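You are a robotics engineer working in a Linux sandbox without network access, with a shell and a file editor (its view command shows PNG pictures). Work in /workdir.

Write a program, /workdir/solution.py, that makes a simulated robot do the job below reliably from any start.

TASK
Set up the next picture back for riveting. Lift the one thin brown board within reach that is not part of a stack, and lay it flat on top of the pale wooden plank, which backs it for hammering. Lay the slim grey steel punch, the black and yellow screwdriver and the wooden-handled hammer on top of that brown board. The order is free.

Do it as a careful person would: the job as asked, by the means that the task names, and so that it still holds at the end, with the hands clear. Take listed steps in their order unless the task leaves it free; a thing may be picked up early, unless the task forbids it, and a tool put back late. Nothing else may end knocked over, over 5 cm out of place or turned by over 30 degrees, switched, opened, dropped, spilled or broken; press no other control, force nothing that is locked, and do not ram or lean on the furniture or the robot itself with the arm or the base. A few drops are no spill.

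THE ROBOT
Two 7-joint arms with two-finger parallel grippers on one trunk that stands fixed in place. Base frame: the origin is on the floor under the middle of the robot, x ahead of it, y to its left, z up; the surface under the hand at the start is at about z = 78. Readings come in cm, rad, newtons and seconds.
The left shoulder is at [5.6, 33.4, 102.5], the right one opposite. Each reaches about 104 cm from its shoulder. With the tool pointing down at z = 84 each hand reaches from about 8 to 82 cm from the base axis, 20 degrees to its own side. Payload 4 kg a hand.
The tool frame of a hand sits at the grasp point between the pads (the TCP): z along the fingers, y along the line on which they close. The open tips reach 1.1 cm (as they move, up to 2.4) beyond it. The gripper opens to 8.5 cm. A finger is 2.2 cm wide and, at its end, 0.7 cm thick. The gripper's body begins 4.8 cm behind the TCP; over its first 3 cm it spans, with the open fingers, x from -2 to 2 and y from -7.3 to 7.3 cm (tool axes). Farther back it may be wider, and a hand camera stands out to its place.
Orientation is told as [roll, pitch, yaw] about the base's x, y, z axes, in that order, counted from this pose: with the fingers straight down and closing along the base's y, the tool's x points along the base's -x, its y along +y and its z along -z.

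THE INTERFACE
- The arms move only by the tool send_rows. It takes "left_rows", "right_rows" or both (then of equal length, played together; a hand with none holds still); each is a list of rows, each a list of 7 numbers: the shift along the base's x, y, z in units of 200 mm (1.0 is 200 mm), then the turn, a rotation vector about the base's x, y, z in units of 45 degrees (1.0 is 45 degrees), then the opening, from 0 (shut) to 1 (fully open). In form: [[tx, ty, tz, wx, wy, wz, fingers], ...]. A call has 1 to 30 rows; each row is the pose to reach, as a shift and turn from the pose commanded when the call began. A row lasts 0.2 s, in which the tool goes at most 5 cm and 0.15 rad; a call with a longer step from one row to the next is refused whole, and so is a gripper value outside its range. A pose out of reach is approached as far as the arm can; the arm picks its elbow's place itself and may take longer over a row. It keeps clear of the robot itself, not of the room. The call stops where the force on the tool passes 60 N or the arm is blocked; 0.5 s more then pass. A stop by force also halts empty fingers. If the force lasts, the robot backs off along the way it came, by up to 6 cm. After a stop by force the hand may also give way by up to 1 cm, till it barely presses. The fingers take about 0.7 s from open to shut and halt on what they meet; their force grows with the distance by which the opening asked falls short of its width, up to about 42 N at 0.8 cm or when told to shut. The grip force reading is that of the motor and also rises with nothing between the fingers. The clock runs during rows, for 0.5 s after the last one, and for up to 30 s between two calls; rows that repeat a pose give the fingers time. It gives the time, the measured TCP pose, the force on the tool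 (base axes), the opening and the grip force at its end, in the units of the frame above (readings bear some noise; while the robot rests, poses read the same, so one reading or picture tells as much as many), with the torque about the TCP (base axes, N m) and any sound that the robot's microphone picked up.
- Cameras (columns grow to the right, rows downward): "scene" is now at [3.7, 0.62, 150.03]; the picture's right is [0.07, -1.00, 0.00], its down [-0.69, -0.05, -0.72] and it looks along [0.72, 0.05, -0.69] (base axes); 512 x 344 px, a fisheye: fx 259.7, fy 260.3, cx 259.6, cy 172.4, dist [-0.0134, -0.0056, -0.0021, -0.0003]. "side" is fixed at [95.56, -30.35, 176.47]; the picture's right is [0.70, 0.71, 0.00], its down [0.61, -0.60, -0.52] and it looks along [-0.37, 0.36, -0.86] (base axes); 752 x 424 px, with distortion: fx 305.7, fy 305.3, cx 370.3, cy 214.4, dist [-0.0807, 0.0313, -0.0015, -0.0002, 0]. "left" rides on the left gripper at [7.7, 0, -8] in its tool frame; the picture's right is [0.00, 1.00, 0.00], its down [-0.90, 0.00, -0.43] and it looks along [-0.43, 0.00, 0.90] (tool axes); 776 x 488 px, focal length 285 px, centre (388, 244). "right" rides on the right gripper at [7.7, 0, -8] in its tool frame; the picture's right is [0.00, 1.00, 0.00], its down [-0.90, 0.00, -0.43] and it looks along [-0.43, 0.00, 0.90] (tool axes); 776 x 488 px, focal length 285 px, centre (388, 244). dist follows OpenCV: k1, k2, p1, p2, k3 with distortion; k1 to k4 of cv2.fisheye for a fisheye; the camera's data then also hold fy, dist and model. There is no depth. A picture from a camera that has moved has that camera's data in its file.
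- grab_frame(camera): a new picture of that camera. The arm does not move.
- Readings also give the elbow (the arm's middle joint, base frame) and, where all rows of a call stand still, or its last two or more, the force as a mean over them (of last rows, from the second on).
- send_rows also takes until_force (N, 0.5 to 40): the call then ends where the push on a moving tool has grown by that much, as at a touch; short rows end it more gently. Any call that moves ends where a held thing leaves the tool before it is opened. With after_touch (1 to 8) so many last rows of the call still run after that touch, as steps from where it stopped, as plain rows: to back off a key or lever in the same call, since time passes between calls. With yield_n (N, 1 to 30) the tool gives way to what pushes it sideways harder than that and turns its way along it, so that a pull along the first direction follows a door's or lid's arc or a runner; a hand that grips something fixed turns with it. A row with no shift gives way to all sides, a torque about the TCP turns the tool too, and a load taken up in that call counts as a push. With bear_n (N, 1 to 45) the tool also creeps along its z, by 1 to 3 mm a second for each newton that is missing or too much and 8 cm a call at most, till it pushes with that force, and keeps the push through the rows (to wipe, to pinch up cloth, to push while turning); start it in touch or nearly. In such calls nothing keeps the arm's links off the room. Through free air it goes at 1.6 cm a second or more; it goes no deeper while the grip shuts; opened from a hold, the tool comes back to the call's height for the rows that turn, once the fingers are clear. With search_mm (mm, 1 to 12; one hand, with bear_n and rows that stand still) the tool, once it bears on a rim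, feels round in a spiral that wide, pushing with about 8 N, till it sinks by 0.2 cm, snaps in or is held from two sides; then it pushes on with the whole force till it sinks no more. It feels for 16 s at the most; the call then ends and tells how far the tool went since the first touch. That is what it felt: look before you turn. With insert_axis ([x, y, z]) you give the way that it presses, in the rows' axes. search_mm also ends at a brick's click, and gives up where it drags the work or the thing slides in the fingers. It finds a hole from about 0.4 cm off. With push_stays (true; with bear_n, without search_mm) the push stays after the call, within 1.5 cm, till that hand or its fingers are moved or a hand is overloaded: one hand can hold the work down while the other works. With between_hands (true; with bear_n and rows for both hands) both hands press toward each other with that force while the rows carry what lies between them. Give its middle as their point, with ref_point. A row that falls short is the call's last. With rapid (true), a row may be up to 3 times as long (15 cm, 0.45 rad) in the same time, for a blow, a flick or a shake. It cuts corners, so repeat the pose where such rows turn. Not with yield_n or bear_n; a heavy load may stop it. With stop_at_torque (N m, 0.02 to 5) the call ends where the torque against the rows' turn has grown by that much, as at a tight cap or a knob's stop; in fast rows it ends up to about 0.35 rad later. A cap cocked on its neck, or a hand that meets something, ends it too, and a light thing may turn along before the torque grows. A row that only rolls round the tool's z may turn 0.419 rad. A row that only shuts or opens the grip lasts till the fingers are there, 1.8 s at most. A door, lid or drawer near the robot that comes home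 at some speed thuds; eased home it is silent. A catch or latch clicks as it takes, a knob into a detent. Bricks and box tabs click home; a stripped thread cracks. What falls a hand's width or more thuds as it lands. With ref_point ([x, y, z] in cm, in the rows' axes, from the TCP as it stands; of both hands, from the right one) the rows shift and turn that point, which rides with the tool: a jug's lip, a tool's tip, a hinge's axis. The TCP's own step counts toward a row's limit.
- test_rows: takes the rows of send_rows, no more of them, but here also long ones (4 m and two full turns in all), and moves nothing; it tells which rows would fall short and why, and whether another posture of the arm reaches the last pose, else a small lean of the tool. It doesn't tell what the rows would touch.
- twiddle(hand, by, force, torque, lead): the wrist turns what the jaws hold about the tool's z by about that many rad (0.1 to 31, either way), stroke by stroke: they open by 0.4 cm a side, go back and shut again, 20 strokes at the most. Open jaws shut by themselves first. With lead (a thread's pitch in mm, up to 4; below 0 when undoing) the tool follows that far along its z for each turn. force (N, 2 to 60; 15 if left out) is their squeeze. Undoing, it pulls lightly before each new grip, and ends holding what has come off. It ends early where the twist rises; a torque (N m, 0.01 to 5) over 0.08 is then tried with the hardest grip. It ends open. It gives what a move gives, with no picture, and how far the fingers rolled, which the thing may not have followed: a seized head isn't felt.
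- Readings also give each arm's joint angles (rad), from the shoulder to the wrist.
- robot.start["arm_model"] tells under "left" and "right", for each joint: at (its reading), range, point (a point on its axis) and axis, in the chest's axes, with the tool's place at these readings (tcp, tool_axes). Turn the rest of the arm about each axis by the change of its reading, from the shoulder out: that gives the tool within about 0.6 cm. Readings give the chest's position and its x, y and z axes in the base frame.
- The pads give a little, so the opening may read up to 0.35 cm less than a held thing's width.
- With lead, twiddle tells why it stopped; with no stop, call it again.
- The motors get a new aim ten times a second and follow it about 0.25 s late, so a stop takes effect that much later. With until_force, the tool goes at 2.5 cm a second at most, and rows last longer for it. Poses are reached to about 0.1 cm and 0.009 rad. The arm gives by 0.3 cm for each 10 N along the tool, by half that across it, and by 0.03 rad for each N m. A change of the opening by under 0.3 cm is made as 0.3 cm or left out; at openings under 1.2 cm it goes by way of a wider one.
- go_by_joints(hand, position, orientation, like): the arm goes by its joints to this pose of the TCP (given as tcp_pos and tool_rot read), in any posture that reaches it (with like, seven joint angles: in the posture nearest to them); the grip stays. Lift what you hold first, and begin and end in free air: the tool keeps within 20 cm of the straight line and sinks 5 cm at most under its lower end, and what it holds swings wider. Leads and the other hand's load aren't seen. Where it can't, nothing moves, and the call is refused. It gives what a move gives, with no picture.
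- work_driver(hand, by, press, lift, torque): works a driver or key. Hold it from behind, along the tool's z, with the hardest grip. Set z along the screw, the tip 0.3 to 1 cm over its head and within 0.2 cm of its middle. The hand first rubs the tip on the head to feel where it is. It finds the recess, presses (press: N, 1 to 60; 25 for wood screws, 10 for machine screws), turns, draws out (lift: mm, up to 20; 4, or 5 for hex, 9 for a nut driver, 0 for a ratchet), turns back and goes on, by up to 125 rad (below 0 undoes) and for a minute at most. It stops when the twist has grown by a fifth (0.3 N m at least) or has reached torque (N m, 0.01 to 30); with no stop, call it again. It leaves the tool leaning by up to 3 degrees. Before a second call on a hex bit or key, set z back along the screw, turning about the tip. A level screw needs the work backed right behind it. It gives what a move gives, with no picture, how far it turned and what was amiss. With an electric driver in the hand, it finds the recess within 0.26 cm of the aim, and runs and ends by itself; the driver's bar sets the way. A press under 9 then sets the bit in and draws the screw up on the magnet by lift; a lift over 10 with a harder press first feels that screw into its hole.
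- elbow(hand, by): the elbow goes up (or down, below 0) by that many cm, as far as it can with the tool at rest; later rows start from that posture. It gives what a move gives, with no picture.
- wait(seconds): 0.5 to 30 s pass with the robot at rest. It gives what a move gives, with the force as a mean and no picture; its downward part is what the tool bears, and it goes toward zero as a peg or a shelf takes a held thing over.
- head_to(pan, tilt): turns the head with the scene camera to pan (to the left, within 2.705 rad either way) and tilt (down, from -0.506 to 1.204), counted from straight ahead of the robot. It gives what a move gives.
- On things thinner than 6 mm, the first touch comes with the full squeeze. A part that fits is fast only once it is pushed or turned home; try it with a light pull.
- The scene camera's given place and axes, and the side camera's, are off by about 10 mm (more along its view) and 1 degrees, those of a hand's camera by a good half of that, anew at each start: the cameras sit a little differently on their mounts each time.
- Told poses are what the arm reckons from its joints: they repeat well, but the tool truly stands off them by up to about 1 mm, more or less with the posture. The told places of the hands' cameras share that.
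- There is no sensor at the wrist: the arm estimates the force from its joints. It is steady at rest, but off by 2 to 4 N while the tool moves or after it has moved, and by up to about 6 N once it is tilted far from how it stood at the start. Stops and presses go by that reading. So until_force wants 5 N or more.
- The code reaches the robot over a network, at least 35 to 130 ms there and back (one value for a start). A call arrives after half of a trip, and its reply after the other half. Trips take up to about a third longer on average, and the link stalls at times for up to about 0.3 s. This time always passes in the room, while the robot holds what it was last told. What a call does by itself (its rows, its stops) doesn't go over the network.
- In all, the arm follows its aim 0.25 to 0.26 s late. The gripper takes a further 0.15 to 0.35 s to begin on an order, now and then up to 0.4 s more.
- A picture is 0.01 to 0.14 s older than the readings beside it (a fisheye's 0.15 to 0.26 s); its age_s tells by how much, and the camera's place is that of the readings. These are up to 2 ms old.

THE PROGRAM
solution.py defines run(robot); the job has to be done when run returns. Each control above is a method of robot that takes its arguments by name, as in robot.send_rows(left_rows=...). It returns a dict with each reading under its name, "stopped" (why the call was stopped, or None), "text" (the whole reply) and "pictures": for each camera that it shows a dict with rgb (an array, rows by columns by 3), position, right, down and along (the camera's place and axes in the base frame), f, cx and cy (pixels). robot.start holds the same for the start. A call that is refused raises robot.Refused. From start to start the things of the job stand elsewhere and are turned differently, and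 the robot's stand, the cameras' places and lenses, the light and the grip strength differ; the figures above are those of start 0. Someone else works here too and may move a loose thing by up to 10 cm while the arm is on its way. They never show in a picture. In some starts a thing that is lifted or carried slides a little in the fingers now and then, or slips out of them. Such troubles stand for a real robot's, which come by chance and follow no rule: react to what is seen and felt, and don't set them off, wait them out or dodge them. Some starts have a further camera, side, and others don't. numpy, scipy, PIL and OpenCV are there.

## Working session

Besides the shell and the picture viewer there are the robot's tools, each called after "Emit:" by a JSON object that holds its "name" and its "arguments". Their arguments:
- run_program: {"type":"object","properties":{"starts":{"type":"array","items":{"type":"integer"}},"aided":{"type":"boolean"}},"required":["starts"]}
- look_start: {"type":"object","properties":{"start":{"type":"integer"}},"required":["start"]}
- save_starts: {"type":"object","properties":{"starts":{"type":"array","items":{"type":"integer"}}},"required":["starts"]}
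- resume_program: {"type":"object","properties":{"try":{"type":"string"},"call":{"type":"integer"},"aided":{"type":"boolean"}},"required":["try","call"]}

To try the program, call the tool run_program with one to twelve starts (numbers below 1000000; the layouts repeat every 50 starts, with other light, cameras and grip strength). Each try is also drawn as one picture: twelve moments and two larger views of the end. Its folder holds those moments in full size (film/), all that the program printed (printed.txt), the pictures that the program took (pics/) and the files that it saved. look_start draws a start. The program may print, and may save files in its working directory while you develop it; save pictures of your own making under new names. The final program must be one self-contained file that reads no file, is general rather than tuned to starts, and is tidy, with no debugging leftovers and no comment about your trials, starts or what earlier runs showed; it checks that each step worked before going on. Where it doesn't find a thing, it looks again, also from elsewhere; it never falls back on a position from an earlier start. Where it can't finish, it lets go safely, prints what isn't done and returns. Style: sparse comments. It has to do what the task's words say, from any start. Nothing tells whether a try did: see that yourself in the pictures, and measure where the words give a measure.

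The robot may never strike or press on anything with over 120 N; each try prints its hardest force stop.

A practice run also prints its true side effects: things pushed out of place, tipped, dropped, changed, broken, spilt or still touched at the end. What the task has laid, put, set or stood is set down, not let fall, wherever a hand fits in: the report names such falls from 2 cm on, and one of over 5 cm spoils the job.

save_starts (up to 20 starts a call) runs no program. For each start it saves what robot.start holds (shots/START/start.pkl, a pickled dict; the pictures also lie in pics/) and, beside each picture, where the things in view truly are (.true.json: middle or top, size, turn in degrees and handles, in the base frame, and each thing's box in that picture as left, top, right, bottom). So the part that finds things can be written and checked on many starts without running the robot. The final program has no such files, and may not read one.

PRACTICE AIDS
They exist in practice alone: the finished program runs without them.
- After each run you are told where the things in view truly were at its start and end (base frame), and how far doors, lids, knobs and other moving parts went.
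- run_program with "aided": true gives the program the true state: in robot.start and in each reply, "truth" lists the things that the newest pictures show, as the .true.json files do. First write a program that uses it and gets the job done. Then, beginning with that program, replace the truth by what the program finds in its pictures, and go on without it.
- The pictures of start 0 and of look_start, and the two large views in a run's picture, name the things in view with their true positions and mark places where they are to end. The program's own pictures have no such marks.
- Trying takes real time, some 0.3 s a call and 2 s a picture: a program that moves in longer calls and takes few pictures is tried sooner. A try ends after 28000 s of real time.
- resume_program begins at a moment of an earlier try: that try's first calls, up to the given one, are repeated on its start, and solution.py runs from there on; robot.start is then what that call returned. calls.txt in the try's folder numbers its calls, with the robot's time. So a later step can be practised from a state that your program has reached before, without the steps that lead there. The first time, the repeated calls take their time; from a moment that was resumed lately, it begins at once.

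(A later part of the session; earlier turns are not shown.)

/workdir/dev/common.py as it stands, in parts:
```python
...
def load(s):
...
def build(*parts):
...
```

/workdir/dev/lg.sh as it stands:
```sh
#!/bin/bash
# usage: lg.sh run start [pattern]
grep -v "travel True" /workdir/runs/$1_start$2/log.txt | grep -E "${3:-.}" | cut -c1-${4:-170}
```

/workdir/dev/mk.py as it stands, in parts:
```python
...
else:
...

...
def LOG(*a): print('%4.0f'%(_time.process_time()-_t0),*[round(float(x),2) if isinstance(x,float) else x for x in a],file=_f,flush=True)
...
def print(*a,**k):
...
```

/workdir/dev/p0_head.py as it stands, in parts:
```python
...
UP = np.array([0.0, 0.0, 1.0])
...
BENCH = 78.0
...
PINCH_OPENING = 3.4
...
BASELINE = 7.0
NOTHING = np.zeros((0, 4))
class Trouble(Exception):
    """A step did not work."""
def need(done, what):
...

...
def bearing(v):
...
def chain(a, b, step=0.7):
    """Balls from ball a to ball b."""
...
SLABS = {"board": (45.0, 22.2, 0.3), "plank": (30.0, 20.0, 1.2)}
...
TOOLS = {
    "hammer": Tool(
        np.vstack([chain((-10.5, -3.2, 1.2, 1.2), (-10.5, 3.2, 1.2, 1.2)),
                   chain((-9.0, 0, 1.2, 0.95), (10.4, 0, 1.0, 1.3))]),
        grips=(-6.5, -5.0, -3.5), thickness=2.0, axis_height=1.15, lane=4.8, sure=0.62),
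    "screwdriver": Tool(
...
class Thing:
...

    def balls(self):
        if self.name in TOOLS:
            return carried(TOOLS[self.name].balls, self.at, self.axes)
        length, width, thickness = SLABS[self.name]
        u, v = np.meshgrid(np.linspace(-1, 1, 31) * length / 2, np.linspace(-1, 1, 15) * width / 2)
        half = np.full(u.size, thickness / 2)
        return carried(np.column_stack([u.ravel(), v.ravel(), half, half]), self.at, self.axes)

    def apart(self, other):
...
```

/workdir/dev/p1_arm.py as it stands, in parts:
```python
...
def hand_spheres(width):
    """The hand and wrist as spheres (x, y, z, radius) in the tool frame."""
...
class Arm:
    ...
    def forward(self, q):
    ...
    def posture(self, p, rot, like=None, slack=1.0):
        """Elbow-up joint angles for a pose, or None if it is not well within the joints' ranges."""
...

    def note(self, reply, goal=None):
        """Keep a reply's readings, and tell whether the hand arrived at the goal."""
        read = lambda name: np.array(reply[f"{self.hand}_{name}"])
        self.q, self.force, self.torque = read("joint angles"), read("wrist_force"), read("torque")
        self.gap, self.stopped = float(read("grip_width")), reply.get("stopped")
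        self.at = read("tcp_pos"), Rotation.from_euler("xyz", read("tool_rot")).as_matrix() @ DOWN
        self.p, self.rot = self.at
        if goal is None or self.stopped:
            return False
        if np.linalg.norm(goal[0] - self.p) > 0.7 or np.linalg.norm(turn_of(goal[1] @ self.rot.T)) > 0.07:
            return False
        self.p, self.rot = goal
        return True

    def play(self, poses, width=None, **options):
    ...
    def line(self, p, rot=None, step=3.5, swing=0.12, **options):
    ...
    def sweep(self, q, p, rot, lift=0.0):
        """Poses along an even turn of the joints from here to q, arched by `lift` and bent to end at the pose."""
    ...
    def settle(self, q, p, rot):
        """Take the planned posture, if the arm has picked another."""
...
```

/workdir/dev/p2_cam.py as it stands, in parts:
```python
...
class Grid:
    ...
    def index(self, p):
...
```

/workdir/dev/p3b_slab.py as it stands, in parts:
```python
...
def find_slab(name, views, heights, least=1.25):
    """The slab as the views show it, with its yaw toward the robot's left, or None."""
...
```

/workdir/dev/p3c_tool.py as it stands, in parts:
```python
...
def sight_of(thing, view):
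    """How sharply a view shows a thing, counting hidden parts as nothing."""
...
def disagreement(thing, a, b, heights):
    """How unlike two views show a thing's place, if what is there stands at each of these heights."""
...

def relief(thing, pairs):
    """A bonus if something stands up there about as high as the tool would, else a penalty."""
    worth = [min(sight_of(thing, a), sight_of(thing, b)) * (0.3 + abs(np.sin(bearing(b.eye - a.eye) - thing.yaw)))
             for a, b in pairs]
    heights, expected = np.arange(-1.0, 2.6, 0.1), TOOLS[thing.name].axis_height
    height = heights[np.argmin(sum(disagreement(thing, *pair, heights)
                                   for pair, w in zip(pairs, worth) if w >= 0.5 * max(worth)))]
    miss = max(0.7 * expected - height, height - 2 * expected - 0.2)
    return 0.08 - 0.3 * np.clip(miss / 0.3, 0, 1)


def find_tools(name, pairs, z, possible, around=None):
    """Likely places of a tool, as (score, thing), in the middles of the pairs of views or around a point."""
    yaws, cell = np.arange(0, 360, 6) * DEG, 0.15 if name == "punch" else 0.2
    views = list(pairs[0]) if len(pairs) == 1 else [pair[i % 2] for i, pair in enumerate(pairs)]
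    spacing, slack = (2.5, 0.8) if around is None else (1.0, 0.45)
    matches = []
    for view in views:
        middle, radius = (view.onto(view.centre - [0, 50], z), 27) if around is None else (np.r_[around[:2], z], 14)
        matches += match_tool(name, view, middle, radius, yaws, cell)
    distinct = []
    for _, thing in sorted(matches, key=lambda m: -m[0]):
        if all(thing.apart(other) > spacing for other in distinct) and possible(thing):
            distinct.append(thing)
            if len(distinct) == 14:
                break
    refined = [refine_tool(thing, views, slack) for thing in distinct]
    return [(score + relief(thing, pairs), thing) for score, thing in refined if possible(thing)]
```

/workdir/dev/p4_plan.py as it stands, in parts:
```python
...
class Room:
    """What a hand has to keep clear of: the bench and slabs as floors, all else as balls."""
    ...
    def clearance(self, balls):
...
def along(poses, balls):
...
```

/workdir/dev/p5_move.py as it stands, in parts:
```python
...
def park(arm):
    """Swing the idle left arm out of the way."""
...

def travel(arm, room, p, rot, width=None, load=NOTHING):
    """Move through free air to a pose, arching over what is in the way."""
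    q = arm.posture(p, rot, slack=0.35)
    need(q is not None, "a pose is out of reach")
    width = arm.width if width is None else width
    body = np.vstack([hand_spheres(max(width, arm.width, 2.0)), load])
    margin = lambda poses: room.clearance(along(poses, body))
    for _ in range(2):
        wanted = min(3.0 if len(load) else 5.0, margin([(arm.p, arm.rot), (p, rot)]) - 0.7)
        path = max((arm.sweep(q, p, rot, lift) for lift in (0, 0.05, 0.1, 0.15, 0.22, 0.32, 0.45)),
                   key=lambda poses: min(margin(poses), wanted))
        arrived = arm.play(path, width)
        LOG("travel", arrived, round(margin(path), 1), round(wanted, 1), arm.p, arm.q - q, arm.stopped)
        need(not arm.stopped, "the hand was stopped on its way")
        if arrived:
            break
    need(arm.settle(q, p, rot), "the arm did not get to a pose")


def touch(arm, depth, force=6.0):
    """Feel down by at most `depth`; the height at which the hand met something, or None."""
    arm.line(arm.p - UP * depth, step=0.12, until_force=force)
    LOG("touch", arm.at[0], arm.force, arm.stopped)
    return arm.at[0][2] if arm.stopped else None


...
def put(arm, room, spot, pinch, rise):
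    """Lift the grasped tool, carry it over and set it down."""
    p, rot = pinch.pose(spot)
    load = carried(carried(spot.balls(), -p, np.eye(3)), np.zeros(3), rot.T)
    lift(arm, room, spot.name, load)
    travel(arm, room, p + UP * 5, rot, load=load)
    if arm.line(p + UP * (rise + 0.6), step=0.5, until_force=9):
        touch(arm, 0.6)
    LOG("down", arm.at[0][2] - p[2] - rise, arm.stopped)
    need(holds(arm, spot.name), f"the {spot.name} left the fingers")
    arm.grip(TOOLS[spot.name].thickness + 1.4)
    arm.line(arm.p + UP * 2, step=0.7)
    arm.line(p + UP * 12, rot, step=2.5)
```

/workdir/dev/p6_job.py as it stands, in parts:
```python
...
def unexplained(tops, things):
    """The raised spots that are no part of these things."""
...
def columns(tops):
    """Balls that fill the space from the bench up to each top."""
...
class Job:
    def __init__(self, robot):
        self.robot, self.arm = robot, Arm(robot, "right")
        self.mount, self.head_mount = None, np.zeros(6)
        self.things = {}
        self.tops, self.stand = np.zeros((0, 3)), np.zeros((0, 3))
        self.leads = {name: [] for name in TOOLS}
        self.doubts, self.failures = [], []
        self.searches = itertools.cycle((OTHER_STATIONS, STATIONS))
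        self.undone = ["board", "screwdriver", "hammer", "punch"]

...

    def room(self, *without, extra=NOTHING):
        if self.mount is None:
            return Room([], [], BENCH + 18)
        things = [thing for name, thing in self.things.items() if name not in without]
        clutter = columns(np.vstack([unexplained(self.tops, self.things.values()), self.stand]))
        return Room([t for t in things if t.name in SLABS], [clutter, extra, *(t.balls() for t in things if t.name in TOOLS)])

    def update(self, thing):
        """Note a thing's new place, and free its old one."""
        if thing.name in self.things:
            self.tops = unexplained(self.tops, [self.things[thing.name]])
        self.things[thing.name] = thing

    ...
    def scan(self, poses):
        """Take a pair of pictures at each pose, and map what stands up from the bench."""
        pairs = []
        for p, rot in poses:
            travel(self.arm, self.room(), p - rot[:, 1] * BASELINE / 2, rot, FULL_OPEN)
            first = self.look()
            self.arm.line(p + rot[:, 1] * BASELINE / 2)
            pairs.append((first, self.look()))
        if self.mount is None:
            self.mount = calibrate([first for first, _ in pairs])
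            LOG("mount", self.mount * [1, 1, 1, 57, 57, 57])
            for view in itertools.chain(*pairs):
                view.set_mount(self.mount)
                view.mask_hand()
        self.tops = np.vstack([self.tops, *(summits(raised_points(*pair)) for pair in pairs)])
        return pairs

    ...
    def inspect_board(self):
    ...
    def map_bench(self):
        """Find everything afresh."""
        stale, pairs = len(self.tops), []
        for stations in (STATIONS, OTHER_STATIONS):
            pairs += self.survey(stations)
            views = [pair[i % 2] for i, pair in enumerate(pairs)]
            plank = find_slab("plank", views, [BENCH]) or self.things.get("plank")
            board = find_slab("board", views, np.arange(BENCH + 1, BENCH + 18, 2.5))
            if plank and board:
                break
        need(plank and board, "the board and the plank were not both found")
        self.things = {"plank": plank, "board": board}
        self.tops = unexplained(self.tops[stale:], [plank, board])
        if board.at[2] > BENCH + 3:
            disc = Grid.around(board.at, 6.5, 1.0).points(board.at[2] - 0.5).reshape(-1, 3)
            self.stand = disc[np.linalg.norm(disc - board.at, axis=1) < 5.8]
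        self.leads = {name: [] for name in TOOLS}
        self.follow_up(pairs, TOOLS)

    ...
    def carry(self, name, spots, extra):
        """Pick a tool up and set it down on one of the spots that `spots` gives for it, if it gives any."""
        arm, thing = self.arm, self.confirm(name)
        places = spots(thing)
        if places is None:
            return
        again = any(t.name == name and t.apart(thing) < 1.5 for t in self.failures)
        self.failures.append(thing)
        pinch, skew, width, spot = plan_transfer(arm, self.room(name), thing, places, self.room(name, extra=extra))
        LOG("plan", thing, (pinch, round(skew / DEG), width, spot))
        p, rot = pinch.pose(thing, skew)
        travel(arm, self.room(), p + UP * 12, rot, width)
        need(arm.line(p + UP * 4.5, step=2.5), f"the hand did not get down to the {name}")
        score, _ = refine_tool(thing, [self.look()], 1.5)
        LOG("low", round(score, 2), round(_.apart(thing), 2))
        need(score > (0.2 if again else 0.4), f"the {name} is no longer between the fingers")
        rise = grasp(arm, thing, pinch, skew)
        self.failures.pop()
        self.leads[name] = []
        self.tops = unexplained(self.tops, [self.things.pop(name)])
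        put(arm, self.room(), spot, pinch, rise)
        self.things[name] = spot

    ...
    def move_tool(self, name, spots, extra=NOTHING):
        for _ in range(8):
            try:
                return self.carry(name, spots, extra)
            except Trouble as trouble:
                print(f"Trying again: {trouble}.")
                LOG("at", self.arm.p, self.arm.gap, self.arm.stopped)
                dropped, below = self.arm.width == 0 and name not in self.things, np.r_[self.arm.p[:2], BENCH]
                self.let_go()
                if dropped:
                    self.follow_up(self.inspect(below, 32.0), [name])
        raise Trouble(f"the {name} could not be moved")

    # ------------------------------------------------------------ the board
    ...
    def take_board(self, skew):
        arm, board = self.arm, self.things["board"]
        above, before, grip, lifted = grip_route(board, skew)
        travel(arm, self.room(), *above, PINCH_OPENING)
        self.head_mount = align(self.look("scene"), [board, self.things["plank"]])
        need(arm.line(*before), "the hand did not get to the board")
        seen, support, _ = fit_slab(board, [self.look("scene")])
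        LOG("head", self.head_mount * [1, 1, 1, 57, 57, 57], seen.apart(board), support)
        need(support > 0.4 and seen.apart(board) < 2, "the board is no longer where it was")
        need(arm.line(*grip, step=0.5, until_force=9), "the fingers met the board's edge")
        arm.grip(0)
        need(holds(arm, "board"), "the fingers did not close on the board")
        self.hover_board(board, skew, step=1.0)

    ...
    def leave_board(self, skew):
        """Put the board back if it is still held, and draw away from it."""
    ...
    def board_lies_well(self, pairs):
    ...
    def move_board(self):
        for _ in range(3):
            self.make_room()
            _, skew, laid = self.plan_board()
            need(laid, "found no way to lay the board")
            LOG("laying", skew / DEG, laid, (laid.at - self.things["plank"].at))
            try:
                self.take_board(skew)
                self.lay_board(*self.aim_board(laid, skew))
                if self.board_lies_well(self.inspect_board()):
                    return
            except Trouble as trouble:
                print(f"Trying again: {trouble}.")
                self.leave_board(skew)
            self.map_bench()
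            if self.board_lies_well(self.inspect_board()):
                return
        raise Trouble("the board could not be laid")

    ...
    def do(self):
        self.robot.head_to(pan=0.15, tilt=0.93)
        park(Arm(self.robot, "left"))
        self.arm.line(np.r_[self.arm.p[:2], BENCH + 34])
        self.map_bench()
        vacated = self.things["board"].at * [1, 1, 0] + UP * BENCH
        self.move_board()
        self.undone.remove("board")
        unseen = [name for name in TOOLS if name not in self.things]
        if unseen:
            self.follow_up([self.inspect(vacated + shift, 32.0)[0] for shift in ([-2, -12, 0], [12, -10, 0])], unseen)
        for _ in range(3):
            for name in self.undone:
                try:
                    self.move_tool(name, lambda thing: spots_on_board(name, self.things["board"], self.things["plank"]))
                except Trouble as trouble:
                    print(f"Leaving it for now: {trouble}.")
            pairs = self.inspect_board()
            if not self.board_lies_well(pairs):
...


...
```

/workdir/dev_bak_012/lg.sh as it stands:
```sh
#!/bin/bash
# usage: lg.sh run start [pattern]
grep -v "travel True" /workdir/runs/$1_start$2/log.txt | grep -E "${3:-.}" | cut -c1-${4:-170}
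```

Emit:
{"name": "run_program", "arguments": {"starts": [20,24,4,6,7,8,9,10]}}

```text
start 20: the program ran to its end; ended at 282 s after 186 calls; force stops 0; side effects: none; picture: runs/016_start20/film.png
truly, at the start (base frame, cm): work board middle [77.0, 18.0, 87.4], turned -90.0 degrees; scrap plank middle [50.5, -3.4, 78.6], turned -23.0 degrees; nail punch middle [38.4, -27.9, 78.5], turned 17.0 degrees; screwdriver middle [64.9, -37.4, 78.9], turned -128.0 degrees; hammer middle [95.1, -6.0, 79.2], turned 168.0 degrees; paint brush middle [44.0, 75.0, 78.8], turned -82.0 degrees; glue bottle middle [44.0, 91.0, 86.7], turned -80.0 degrees
truly, at the end (base frame, cm): work board middle [50.2, -3.3, 79.3], turned -70.0 degrees; scrap plank middle [50.5, -3.4, 78.6], turned -23.0 degrees; nail punch middle [51.6, -2.1, 80.0], turned 111.0 degrees; screwdriver middle [55.8, -1.4, 80.4], turned 110.0 degrees; hammer middle [46.0, -5.6, 80.7], turned -70.0 degrees; picture hanger middle [76.3, -4.3, 78.1], turned -150.0 degrees; paint brush middle [44.0, 75.0, 78.8], turned -82.0 degrees; lid middle [77.0, 18.0, 86.8], turned -90.0 degrees
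truly, parts that move: picture hanger ring turns from 0 (shut) to 100 (open) degrees: -2.9 at the start, -2.9 to -2.9 on the way, -2.9 at the end; picture hanger ring turns from 0 (shut) to 100 (open) degrees: 26.7 at the start, 26.7 to 26.7 on the way, 26.7 at the end; picture hanger ring turns from 0 (shut) to 100 (open) degrees: 5.9 at the start, 5.9 to 5.9 on the way, 5.9 at the end; picture hanger ring turns from 0 (shut) to 100 (open) degrees: 29.5 at the start, 29.5 to 29.5 on the way, 29.5 at the end; picture hanger ring turns from 0 (shut) to 100 (open) degrees: -2.9 at the start, -2.9 to -2.9 on the way, -2.9 at the end
The board and the three tools are in place.

start 24: the program ran to its end; ended at 242 s after 162 calls; force stops 0; side effects: none; picture: runs/016_start24/film.png
truly, at the start (base frame, cm): work board middle [67.0, 23.0, 87.4], turned -90.0 degrees; scrap plank middle [35.0, 37.6, 78.6], turned -65.0 degrees; nail punch middle [46.1, -18.9, 78.5], turned -97.0 degrees; screwdriver middle [86.3, -21.2, 78.9], turned 141.0 degrees; hammer middle [76.3, -0.1, 79.2], turned -88.0 degrees; hand cleaner tub middle [67.0, 23.0, 82.5], turned -90.0 degrees; picture hanger middle [66.3, 0.7, 78.1], turned -150.0 degrees; ink pad middle [59.0, 59.0, 78.8], turned -90.0 degrees
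truly, at the end (base frame, cm): work board middle [34.9, 37.7, 79.3], turned -70.0 degrees; scrap plank middle [35.0, 37.6, 78.6], turned -65.0 degrees; nail punch middle [46.1, -18.9, 78.5], turned -97.0 degrees; screwdriver middle [86.3, -21.2, 78.9], turned 141.0 degrees; hammer middle [76.3, -0.1, 79.2], turned -88.0 degrees; paint brush middle [34.0, 80.0, 78.8], turned -82.0 degrees; ink pad middle [59.0, 59.0, 78.8], turned -90.0 degrees; lid middle [67.0, 23.0, 86.8], turned -90.0 degrees; hand cleaner tub middle [67.0, 23.0, 82.5], turned -90.0 degrees
truly, parts that move: picture hanger ring turns from 0 (shut) to 100 (open) degrees: -2.9 at the start, -2.9 to -2.9 on the way, -2.9 at the end; picture hanger ring turns from 0 (shut) to 100 (open) degrees: 26.7 at the start, 26.7 to 26.7 on the way, 26.7 at the end; picture hanger ring turns from 0 (shut) to 100 (open) degrees: -6.9 at the start, -6.9 to -6.9 on the way, -6.9 at the end; picture hanger ring turns from 0 (shut) to 100 (open) degrees: 29.5 at the start, 29.5 to 29.5 on the way, 29.5 at the end; picture hanger ring turns from 0 (shut) to 100 (open) degrees: 5.9 at the start, 5.9 to 5.9 on the way, 5.9 at the end; picture hanger ring turns from 0 (shut) to 100 (open) degrees: -2.9 at the start, -2.9 to -2.9 on the way, -2.9 at the end; picture hanger ring turns from 0 (shut) to 100 (open) degrees: 26.6 at the start, 26.6 to 26.6 on the way, 26.6 at the end
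Trying again: the arm did not get to a pose.
Stopping: the arm did not get to a pose.
Not done: board, screwdriver, hammer, punch.

start 4: the program ran to its end; ended at 285 s after 182 calls; force stops 0; side effects: none; picture: runs/016_start4/film.png
truly, at the start (base frame, cm): work board middle [72.0, 18.0, 87.4], turned -90.0 degrees; scrap plank middle [41.9, 14.5, 78.6], turned 97.0 degrees; nail punch middle [47.0, -51.4, 78.5], turned -151.0 degrees; screwdriver middle [99.4, -4.7, 78.9], turned 12.0 degrees; hammer middle [62.6, -21.5, 79.2], turned 157.0 degrees; hand cleaner tub middle [72.0, 18.0, 82.5], turned -90.0 degrees
truly, at the end (base frame, cm): work board middle [41.6, 14.5, 79.3], turned -83.0 degrees; scrap plank middle [41.9, 14.5, 78.6], turned 97.0 degrees; nail punch middle [43.5, 14.7, 80.0], turned 97.0 degrees; screwdriver middle [47.5, 15.0, 80.4], turned 98.0 degrees; hammer middle [36.7, 14.3, 80.7], turned 97.0 degrees; paint brush middle [39.0, 75.0, 78.8], turned -82.0 degrees; hand cleaner tub middle [72.0, 18.0, 82.5], turned -90.0 degrees; glue bottle middle [39.0, 91.0, 86.7], turned -80.0 degrees
truly, parts that move: picture hanger ring turns from 0 (shut) to 100 (open) degrees: -2.9 at the start, -2.9 to 29.5 on the way, -2.9 at the end; picture hanger ring turns from 0 (shut) to 100 (open) degrees: 26.7 at the start, 26.7 to 26.7 on the way, 26.7 at the end; picture hanger ring turns from 0 (shut) to 100 (open) degrees: 29.5 at the start, 29.5 to 29.5 on the way, 29.5 at the end; picture hanger ring turns from 0 (shut) to 100 (open) degrees: 5.9 at the start, 5.9 to 5.9 on the way, 5.9 at the end; picture hanger ring turns from 0 (shut) to 100 (open) degrees: -6.9 at the start, -6.9 to -6.9 on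 the way, -6.9 at the end
The board and the three tools are in place.

start 6: the program ran to its end; ended at 279 s after 183 calls; force stops 0; side effects: none; picture: runs/016_start6/film.png
truly, at the start (base frame, cm): work board middle [67.0, 23.0, 87.4], turned -90.0 degrees; scrap plank middle [37.9, 16.7, 78.6], turned -1.0 degrees; nail punch middle [60.2, -28.2, 78.5], turned 119.0 degrees; screwdriver middle [99.1, -4.6, 78.9], turned 53.0 degrees; hammer middle [56.6, -13.5, 79.2], turned 174.0 degrees; picture hanger middle [66.3, 0.7, 78.1], turned -150.0 degrees; ink pad middle [59.0, 59.0, 78.8], turned -90.0 degrees; tile shard middle [74.1, 50.3, 77.5], turned -90.0 degrees; picture hanger middle [85.0, -34.7, 79.3], turned 147.0 degrees; picture hanger middle [83.5, -37.2, 79.2], turned -125.0 degrees
truly, at the end (base frame, cm): work board middle [37.9, 16.7, 79.3], turned -88.0 degrees; scrap plank middle [37.9, 16.7, 78.6], turned -1.0 degrees; nail punch middle [39.8, 16.8, 80.0], turned 92.0 degrees; screwdriver middle [44.0, 16.7, 80.4], turned 93.0 degrees; hammer middle [33.3, 16.3, 80.7], turned -89.0 degrees; paint brush middle [34.0, 80.0, 78.8], turned -82.0 degrees; picture hanger middle [66.3, 0.7, 78.1], turned -150.0 degrees; glue bottle middle [34.0, 96.0, 86.7], turned -80.0 degrees
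truly, parts that move: picture hanger ring turns from 0 (shut) to 100 (open) degrees: -2.9 at the start, -2.9 to -2.9 on the way, -2.9 at the end; picture hanger ring turns from 0 (shut) to 100 (open) degrees: 26.7 at the start, 26.7 to 26.7 on the way, 26.7 at the end; picture hanger ring turns from 0 (shut) to 100 (open) degrees: 29.5 at the start, 29.5 to 29.5 on the way, 29.5 at the end; picture hanger ring turns from 0 (shut) to 100 (open) degrees: -6.9 at the start, -6.9 to -6.9 on the way, -6.9 at the end; picture hanger ring turns from 0 (shut) to 100 (open) degrees: 5.9 at the start, 5.9 to 5.9 on the way, 5.9 at the end; picture hanger ring turns from 0 (shut) to 100 (open) degrees: -2.9 at the start, -2.9 to -2.9 on the way, -2.9 at the end; picture hanger ring turns from 0 (shut) to 100 (open) degrees: 18.8 at the start, 18.8 to 18.8 on the way, 18.8 at the end
The board and the three tools are in place.

start 7: the program ran to its end; ended at 219 s after 154 calls; force stops 0; side effects: none; picture: runs/016_start7/film.png
truly, at the start (base frame, cm): work board middle [72.0, 23.0, 87.4], turned -90.0 degrees; scrap plank middle [41.7, 43.4, 78.6], turned 99.0 degrees; nail punch middle [42.3, -41.9, 78.5], turned -129.0 degrees; screwdriver middle [93.7, -11.2, 78.9], turned -66.0 degrees; hammer middle [53.5, -1.4, 79.2], turned 155.0 degrees; hand cleaner tub middle [72.0, 23.0, 82.5], turned -90.0 degrees; ink pad middle [64.0, 59.0, 78.8], turned -90.0 degrees; tile shard middle [79.1, 50.3, 77.5], turned -90.0 degrees; mortar lump middle [79.7, 57.4, 78.3], turned -90.0 degrees; mortar lump middle [84.5, 50.9, 77.8], turned -90.0 degrees
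truly, at the end (base frame, cm): work board middle [41.7, 43.5, 79.3], turned -81.0 degrees; scrap plank middle [41.7, 43.4, 78.6], turned 99.0 degrees; nail punch middle [42.3, -41.9, 78.5], turned -129.0 degrees; screwdriver middle [93.7, -11.2, 78.9], turned -66.0 degrees; hammer middle [53.5, -1.4, 79.2], turned 155.0 degrees; ink pad middle [64.0, 59.0, 78.8], turned -90.0 degrees; paint brush middle [39.0, 80.0, 78.8], turned -82.0 degrees
truly, parts that move: picture hanger ring turns from 0 (shut) to 100 (open) degrees: -2.9 at the start, -2.9 to -2.9 on the way, -2.9 at the end; picture hanger ring turns from 0 (shut) to 100 (open) degrees: 26.7 at the start, 26.7 to 26.7 on the way, 26.7 at the end; picture hanger ring turns from 0 (shut) to 100 (open) degrees: 29.5 at the start, 29.5 to 29.5 on the way, 29.5 at the end; picture hanger ring turns from 0 (shut) to 100 (open) degrees: -2.9 at the start, -2.9 to -2.9 on the way, -2.9 at the end; picture hanger ring turns from 0 (shut) to 100 (open) degrees: 5.9 at the start, 5.9 to 5.9 on the way, 5.9 at the end; picture hanger ring turns from 0 (shut) to 100 (open) degrees: -6.9 at the start, -6.9 to -6.9 on the way, -6.9 at the end; picture hanger ring turns from 0 (shut) to 100 (open) degrees: 26.6 at the start, 26.6 to 26.6 on the way, 26.6 at the end
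Trying again: the arm did not get to a pose.
Stopping: the arm did not get to a pose.
Not done: board, screwdriver, hammer, punch.

start 8: the program ran to its end; ended at 286 s after 181 calls; force stops 0; side effects: none; picture: runs/016_start8/film.png
truly, at the start (base frame, cm): work board middle [67.0, 23.0, 87.4], turned -90.0 degrees; scrap plank middle [40.2, 18.0, 78.6], turned 151.0 degrees; nail punch middle [31.1, -8.5, 78.5], turned -35.0 degrees; screwdriver middle [76.3, -10.9, 78.9], turned 138.0 degrees; hammer middle [52.0, -15.2, 79.2], turned 155.0 degrees; hand cleaner tub middle [67.0, 23.0, 82.5], turned -90.0 degrees; picture hanger middle [66.3, 0.7, 78.1], turned -150.0 degrees; mortar crumb middle [78.7, 30.9, 77.6], turned -90.0 degrees; tile shard middle [74.1, 50.3, 77.5], turned -90.0 degrees; ink pad middle [59.0, 59.0, 78.8], turned -90.0 degrees
truly, at the end (base frame, cm): work board middle [42.6, 19.9, 79.3], turned -58.0 degrees; scrap plank middle [40.2, 18.0, 78.6], turned 151.0 degrees; nail punch middle [44.4, 20.6, 80.0], turned 122.0 degrees; screwdriver middle [51.8, 15.6, 80.3], turned -58.0 degrees; hammer middle [38.5, 17.2, 80.7], turned 122.0 degrees; picture hanger middle [66.3, 0.7, 78.1], turned -150.0 degrees; picture hanger ring middle [67.1, -0.7, 78.1], turned to -2.9 degrees (shut 0.0, open 100.0); paint brush middle [34.0, 80.0, 78.8], turned -82.0 degrees
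truly, parts that move: picture hanger ring turns from 0 (shut) to 100 (open) degrees: -2.9 at the start, -2.9 to -2.9 on the way, -2.9 at the end; picture hanger ring turns from 0 (shut) to 100 (open) degrees: 26.7 at the start, 26.7 to 26.7 on the way, 26.7 at the end; picture hanger ring turns from 0 (shut) to 100 (open) degrees: -6.9 at the start, -6.9 to -6.9 on the way, -6.9 at the end; picture hanger ring turns from 0 (shut) to 100 (open) degrees: 29.5 at the start, 29.5 to 29.5 on the way, 29.5 at the end; picture hanger ring turns from 0 (shut) to 100 (open) degrees: 5.9 at the start, 5.9 to 5.9 on the way, 5.9 at the end; picture hanger ring turns from 0 (shut) to 100 (open) degrees: 26.6 at the start, 26.6 to 26.6 on the way, 26.6 at the end; picture hanger ring turns from 0 (shut) to 100 (open) degrees: 18.8 at the start, 18.8 to 18.8 on the way, 18.8 at the end; picture hanger ring turns from 0 (shut) to 100 (open) degrees: -2.9 at the start, -2.9 to -2.9 on the way, -2.9 at the end
The board and the three tools are in place.

start 9: the program ran to its end; ended at 297 s after 184 calls; force stops 0; side effects: none; picture: runs/016_start9/film.png
truly, at the start (base frame, cm): work board middle [77.0, 23.0, 87.4], turned -90.0 degrees; scrap plank middle [50.0, 16.2, 78.6], turned 167.0 degrees; nail punch middle [40.9, -36.1, 78.5], turned -111.0 degrees; screwdriver middle [105.8, -21.1, 78.9], turned 17.0 degrees; hammer middle [70.4, -13.9, 79.2], turned 136.0 degrees; paint brush middle [44.0, 80.0, 78.8], turned -82.0 degrees; glue bottle middle [44.0, 96.0, 86.7], turned -80.0 degrees; ink pad middle [69.0, 59.0, 78.8], turned -90.0 degrees; rubber stamp middle [65.0, 85.0, 81.9], turned -90.0 degrees
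truly, at the end (base frame, cm): work board middle [49.9, 16.3, 79.3], turned -100.0 degrees; scrap plank middle [50.0, 16.2, 78.6], turned 167.0 degrees; nail punch middle [51.6, 15.8, 80.0], turned 80.0 degrees; screwdriver middle [55.7, 15.0, 80.4], turned 81.0 degrees; hammer middle [45.2, 16.8, 80.7], turned -100.0 degrees; lid middle [77.0, 23.0, 86.8], turned -90.0 degrees; hand cleaner tub middle [77.0, 23.0, 82.5], turned -90.0 degrees; picture hanger middle [76.3, 0.7, 78.1], turned -150.0 degrees; paint brush middle [44.0, 80.0, 78.8], turned -82.0 degrees
truly, parts that move: picture hanger ring turns from 0 (shut) to 100 (open) degrees: -2.9 at the start, -2.9 to -2.9 on the way, -2.9 at the end; picture hanger ring turns from 0 (shut) to 100 (open) degrees: -2.9 at the start, -2.9 to -2.9 on the way, -2.9 at the end; picture hanger ring turns from 0 (shut) to 100 (open) degrees: 26.7 at the start, 26.6 to 26.7 on the way, 26.6 at the end; picture hanger ring turns from 0 (shut) to 100 (open) degrees: 5.9 at the start, 5.9 to 5.9 on the way, 5.9 at the end; picture hanger ring turns from 0 (shut) to 100 (open) degrees: 29.5 at the start, 29.5 to 29.6 on the way, 29.6 at the end; picture hanger ring turns from 0 (shut) to 100 (open) degrees: 26.6 at the start, 26.6 to 26.6 on the way, 26.6 at the end; picture hanger ring turns from 0 (shut) to 100 (open) degrees: 18.8 at the start, 18.8 to 18.8 on the way, 18.8 at the end; picture hanger ring turns from 0 (shut) to 100 (open) degrees: -6.9 at the start, -6.9 to -6.9 on the way, -6.9 at the end
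The board and the three tools are in place.

start 10: the program ran to its end; ended at 317 s after 218 calls; force stops 0; side effects: none; picture: runs/016_start10/film.png
truly, at the start (base frame, cm): work board middle [67.0, 23.0, 87.4], turned -90.0 degrees; scrap plank middle [38.9, 8.0, 78.6], turned 111.0 degrees; nail punch middle [57.2, -33.2, 78.5], turned 77.0 degrees; screwdriver middle [90.5, -17.7, 78.9], turned 103.0 degrees; hammer middle [76.9, -2.0, 79.2], turned 72.0 degrees; picture hanger ring middle [67.1, -0.7, 78.1], turned to -2.9 degrees (shut 0.0, open 100.0); picture hanger middle [66.3, 0.7, 78.1], turned -150.0 degrees; mortar crumb middle [78.7, 30.9, 77.6], turned -90.0 degrees
truly, at the end (base frame, cm): work board middle [38.7, 8.0, 79.3], turned -76.0 degrees; scrap plank middle [38.9, 8.0, 78.6], turned 110.0 degrees; nail punch middle [40.5, 8.3, 80.0], turned 103.0 degrees; screwdriver middle [44.5, 9.5, 80.4], turned -76.0 degrees; hammer middle [34.0, 6.8, 80.7], turned 103.0 degrees; paint brush middle [34.0, 80.0, 78.8], turned -82.0 degrees; picture hanger middle [66.3, 0.7, 78.1], turned -150.0 degrees; lid middle [67.0, 23.0, 86.8], turned -90.0 degrees; hand cleaner tub middle [67.0, 23.0, 82.5], turned -90.0 degrees
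truly, parts that move: picture hanger ring turns from 0 (shut) to 100 (open) degrees: -2.9 at the start, -2.9 to -2.9 on the way, -2.9 at the end; picture hanger ring turns from 0 (shut) to 100 (open) degrees: 26.7 at the start, 26.7 to 26.7 on the way, 26.7 at the end; picture hanger ring turns from 0 (shut) to 100 (open) degrees: -6.9 at the start, -6.9 to -6.6 on the way, -6.6 at the end; picture hanger ring turns from 0 (shut) to 100 (open) degrees: 29.5 at the start, 29.5 to 29.6 on the way, 29.6 at the end; picture hanger ring turns from 0 (shut) to 100 (open) degrees: 5.9 at the start, 5.9 to 5.9 on the way, 5.9 at the end; picture hanger ring turns from 0 (shut) to 100 (open) degrees: 26.6 at the start, 26.6 to 26.6 on the way, 26.6 at the end; picture hanger ring turns from 0 (shut) to 100 (open) degrees: -2.9 at the start, -2.9 to -2.9 on the way, -2.9 at the end; picture hanger ring turns from 0 (shut) to 100 (open) degrees: 18.8 at the start, 18.8 to 18.8 on the way, 18.8 at the end
Trying again: the hammer is no longer between the fingers.
The board and the three tools are in place.
```

```bash
cd /workdir/dev && ./sm.sh 016; for s in 24 7; do echo "== $s"; tail -n +4 /workdir/runs/016_start$s/log.txt | cut -c1-150 | grep -vE "sightings|holds" | sed -n '8,60p' | awk '!/travel True/ || c++<100' | grep -vE "travel True" ; done; ./lg.sh 016 4 "plan|rise|touch" 140
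```

```text
10: h.61/.51 s.78/.58 p.86/.61 h.19/.17 cost1.21/1.21 h.82/.49 s.83/.47 low.58 h.83/.25 low0.09 <r between the fingers.> z85.17 h.81/.19 h.81/.49 low.5 p.87/.26 low.76 h.9/.79 s.83/.58 p.81/.51
20: h.69/.41 s.8/.56 p.66/.29 cost1.92/2.53 s.77/.55 low.44 h.79/.32 low.49 DOWN0.19 p.73/.38 low.68 h.9/.72 s.75/.53 p.66/.5
24: h.58/.51 s.85/.56 p.36/.33 h.47/.47 p.51/.29 cost0.63/0.63 TR(F 5.8) TR(F 6.9) <did not get to a pose.> h.8/.51 s.85/.57 p.45/.41 TR(F 8.7) TR(F 8.7) <did not get to a pose.> <driver, hammer, punch.>
4: h.77/.29 s.71/.58 p.69/.55 cost0.16/0.16 s.86/.54 low.6 h.8/.46 low.55 p.86/.3 low.72 h.91/.69 s.85/.59 p.68/.32
6: h.79/.5 s.73/.54 p.66/.59 cost1.77/3.09 s.82/.53 low.59 h.81/.44 low.56 p.83/.13 low.73 h.9/.69 s.55/.55 p.72/.38
7: h.74/.55 s.83/.52 p.79/.47 cost0.16/0.16 TR(F 8.8) TR(F 12.4) <did not get to a pose.> h.76/.51 s.83/.52 p.79/.54 TR(F 12.3) TR(F 12.4) <did not get to a pose.> <driver, hammer, punch.>
8: h.76/.53 s.79/.57 p.82/.43 cost2.32/3.35 off3 s.86/.46 low.61 h.79/.49 low.49 p.81/.43 low.67 h.87/.75 s.86/.56 p.8/.27
9: h.83/.6 s.81/.55 p.82/.55 cost1.7/1.7 s.83/.67 low.59 h.84/.41 low.5 p.85/.5 low.73 h.89/.64 s.77/.59 p.61/.48
== 24
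   8 slab plank 1.666489 plank(35.0 37.6 78.0 115) 1.0
   8 slab board 1.741486 board(67.0 22.9 87.3 90) 1.0
  23 board costs 0.63 0.63
  23 laying -10.0 board(35.0 37.6 79.2 110) [0.  0.  1.2]
  23 head [-0.65  0.07  0.79  0.21  0.04  0.63] 0.08 1.0
  24 held [ 0.03  0.03 -0.31] -0.19 0.99 0.94
  24 slab plank 1.1014136 plank(35.0 37.6 78.0 115) 0.91
  24 travel False 5.8 5.0 [24.39 34.79 95.36] [ 0.09 -0.    0.64  0.14 -0.73 -0.07  0.4 ] None
  24 travel False 6.9 5.0 [24.4  34.76 95.38] [ 0.09 -0.    0.64  0.14 -0.73 -0.07  0.41] None
>>>> Trying again: the arm did not get to a pose.
  26 slab plank 1.3889815 plank(38.6 31.1 78.0 110) 0.5
  26 slab board 1.6957995 board(34.9 37.7 79.3 110) 1.0
  37 travel False 8.7 5.0 [28.1  37.33 98.99] [-0.04 -0.01  0.22  0.02 -0.23 -0.07  0.16] None
  37 travel False 8.7 5.0 [28.17 37.31 98.97] [-0.04 -0.01  0.22  0.02 -0.23 -0.07  0.16] None
>>>> Stopping: the arm did not get to a pose.
>>>> Not done: board, screwdriver, hammer, punch.
== 7
   8 slab plank 1.7029239 plank(41.8 43.5 78.0 99) 1.0
   8 slab board 1.7480339 board(72.1 23.0 87.3 90) 1.0
  21 board costs 0.16 0.16
  21 laying -10.0 board(41.8 43.5 79.2 99) [0.  0.  1.2]
  21 head [ 0.75 -0.72  0.05 -0.05  0.9   0.24] 0.09 1.0
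  21 held [-0.2  -0.2  -0.35] 0.45 1.0 1.22
  21 slab plank 1.0508549 plank(42.0 42.3 78.0 100) 0.71
  21 travel False 8.8 5.0 [29.82 39.39 97.49] [ 0.13  0.01  0.58  0.06 -0.62 -0.04  0.25] None
  21 travel False 12.4 5.0 [29.83 39.35 97.48] [ 0.13  0.01  0.58  0.07 -0.62 -0.04  0.26] None
>>>> Trying again: the arm did not get to a pose.
  23 slab plank 1.3777533 plank(44.1 36.3 78.0 99) 0.5
  24 slab board 1.6949722 board(41.8 43.5 79.3 99) 1.0
  35 travel False 12.3 5.0 [31.97 39.86 99.1 ] [ 0.   -0.01  0.15  0.02 -0.15 -0.04  0.07] None
  35 travel False 12.4 5.0 [31.94 39.87 99.09] [ 0.   -0.01  0.15  0.02 -0.15 -0.04  0.07] None
>>>> Stopping: the arm did not get to a pose.
>>>> Not done: board, screwdriver, hammer, punch.
   8 slab plank 1.7804561 plank(42.0 14.5 78.0 97) 1.0
  21 slab plank 0.96847755 plank(42.1 13.3 78.0 97) 0.57
  23 plan screwdriver(99.7 -4.8 78.0 10) (pinch(-5.0 lean 45 face 0), 0, 5.5, screwdriver(47.6 15.2 79.5 98))
  23 touch [93.99 -5.79 80.24] [-3.  -0.1  6. ] None
  23 rise 0.15
  23 touch [48.37  9.44 82.15] [0.  0.8 2.7] None
  25 plan hammer(63.0 -21.7 78.0 156) (pinch(-6.5 lean 0 face 180), 0, 5.8, hammer(36.9 13.8 79.5 98))
  25 touch [ 68.9  -24.42  79.99] [-0.7  0.7  3.8] stopped in row 13 (right hand): the force on the tool changed by as much as was asked; th
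  25 rise 0.18
  25 touch [37.78  7.45 82.11] [-0.9  2.3  0.6] None
  27 plan punch(47.1 -51.4 78.0 210) (pinch(-0.8 lean 0 face 0), 0, 4.7, punch(43.5 14.7 79.5 98))
  27 touch [ 47.82 -50.97  80.17] [1.  0.5 1.4] stopped in row 13 (right hand): the force on the tool changed by as much as was asked; the c
  27 rise 0.15
  27 touch [43.59 13.86 82.13] [1.9 2.2 2. ] None
```

```bash
cd /workdir/dev && cat > ed.py <<'E'
def sub(f,a,b):
    s=open(f).read(); assert s.count(a)>=1,(f,a); open(f,'w').write(s.replace(a,b))
def between(f,a,b,new):
    s=open(f).read(); i=s.index(a); j=s.index(b,i) if b else len(s); open(f,'w').write(s[:i]+new+s[j:])
E
python - <<'E'
from ed import *
sub('p1_arm.py','''    def note(self, reply''','''    def balls(self):
        """The whole arm as it stands."""
        joints = self.forward(self.q)[2]
        links = np.pad([self.shoulder - UP * 14, self.shoulder, joints[3], joints[5], self.p - self.rot[:, 2] * 4],
                       ((0, 0), (0, 1)), constant_values=6.0)
        return np.vstack([chain(a, b, 3.0) for a, b in zip(links, links[1:])])

    def note(self, reply''')
between('p5_move.py','def travel(','def touch','''def travel(arm, room, p, rot, width=None, load=NOTHING):
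    """Move through free air to a pose, arching over what is in the way; tells whether the hand got there."""
    q = arm.posture(p, rot, slack=0.35)
    need(q is not None, "a pose is out of reach")
    width = arm.width if width is None else width
    body = np.vstack([hand_spheres(max(width, arm.width, 2.0)), load])
    margin = lambda poses: room.clearance(along(poses, body))
    for _ in range(2):
        wanted = min(3.0 if len(load) else 5.0, margin([(arm.p, arm.rot), (p, rot)]) - 0.7)
        path = max((arm.sweep(q, p, rot, arch) for arch in (0, 0.05, 0.1, 0.15, 0.22, 0.32, 0.45)),
                   key=lambda poses: min(margin(poses), wanted))
        arrived = arm.play(path, width)
        LOG("travel", arrived, round(margin(path), 1), round(wanted, 1), p, arm.p - p, arm.q - q, arm.stopped)
        need(not arm.stopped, "the hand was stopped on its way")
        if arrived:
            break
    return arm.settle(q, p, rot)


''')
sub('p5_move.py','''    travel(arm, room, p + UP * 5, rot, load=load)
''','''    need(travel(arm, room, p + UP * 5, rot, load=load), f"the {spot.name} did not get to its place")
''')
f='p6_job.py'
sub(f,'''        travel(arm, self.room(), p + UP * 12, rot, width)
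        need(arm.line(p + UP * 4.5, step=2.5), f"the hand did not get down to the {name}")
''','''        need(travel(arm, self.room(), p + UP * 12, rot, width) and arm.line(p + UP * 4.5, step=2.5),
             f"the hand did not get to the {name}")
''')
sub(f,'''        travel(arm, self.room(), *above, PINCH_OPENING)
''','''        need(travel(arm, self.room(), *above, PINCH_OPENING), "the hand did not get to the board")
''')
sub(f,'''            self.arm.line(p + rot[:, 1] * BASELINE / 2)
''','''            self.arm.line(self.arm.p + self.arm.rot[:, 1] * BASELINE)
''')
sub(f,'''        self.robot, self.arm = robot, Arm(robot, "right")
''','''        self.robot, self.arm, self.idle_arm = robot, Arm(robot, "right"), Arm(robot, "left")
''')
sub(f,'''park(Arm(self.robot, "left"))''','park(self.idle_arm)')
between(f,'    def room(','    def update','''    def room(self, *without, extra=NOTHING):
        if self.mount is None:
            return Room([], [self.idle_arm.balls()], BENCH + 18)
        things = [thing for name, thing in self.things.items() if name not in without]
        clutter = columns(np.vstack([unexplained(self.tops, self.things.values()), self.stand]))
        return Room([t for t in things if t.name in SLABS],
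                    [self.idle_arm.balls(), clutter, extra, *(t.balls() for t in things if t.name in TOOLS)])

''')
sub(f,'''            plank = find_slab("plank", views, [BENCH]) or self.things.get("plank")
            board = find_slab("board", views, np.arange(BENCH + 1, BENCH + 18, 2.5))
''','''            board = find_slab("board", views, np.arange(BENCH + 1, BENCH + 18, 2.5))
            covered = board and board.at[2] < BENCH + 3 and self.things.get("plank")
            plank = covered or find_slab("plank", views, [BENCH])
''')
between(f,'''                if self.board_lies_well(self.inspect_board()):
                    return
            except''','''        raise Trouble("the board could not be laid")''','''            except Trouble as trouble:
                print(f"Trying again: {trouble}.")
                self.leave_board(skew)
            if self.board_lies_well(self.inspect_board()):
                return
            self.map_bench()
            if self.board_lies_well(self.inspect_board()):
                return
''')
between('p3c_tool.py','def relief','def find_tools','''def relief(thing, pairs):
    """A bonus if something stands up there about as high as the tool would, else a penalty."""
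    across = np.abs([np.sin(bearing(b.eye - a.eye) - thing.yaw) for a, b in pairs])
    worth = np.array([min(sight_of(thing, view) for view in pair) for pair in pairs]) * (0.3 + across)
    used = np.flatnonzero(worth >= 0.5 * worth.max())
    heights, expected = np.arange(-1.0, 2.6, 0.1), TOOLS[thing.name].axis_height
    height = heights[np.argmin(sum(disagreement(thing, *pairs[i], heights) for i in used))]
    miss = max(0.7 * expected - height, height - 2 * expected - 0.3)
    trust = np.clip(across[used].max() / 0.2 - 1, 0, 1)
    return (0.08 - 0.3 * np.clip(miss / 0.3, 0, 1)) * trust


''')
E
python mk.py; grep -n "def raised_points" -A6 p3a_stereo.py | head -3; python - <<'E'
from common import *
S=build('p0_head','p1_arm','p2_cam')
a=S.Arm(types.SimpleNamespace(start=load(7)),'left'); print(a.forward(a.q)[2], a.shoulder, len(a.balls()))
E
```

```text
3:def raised_points(a, b, cell=0.15, radius=42.0):
4-    """Points above the bench, from two views a short level step apart."""
5-    step = b.eye - a.eye
[[  6.01  33.    89.63]
 [  6.2   33.5  102.47]
 [ 14.    31.19 121.88]
 [ 21.74  27.67 141.14]
 [ 40.99  33.58 135.72]
 [ 50.7   36.86 133.06]
 [ 50.74  36.84 116.31]] [  6.01  33.   102.47] 44
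```

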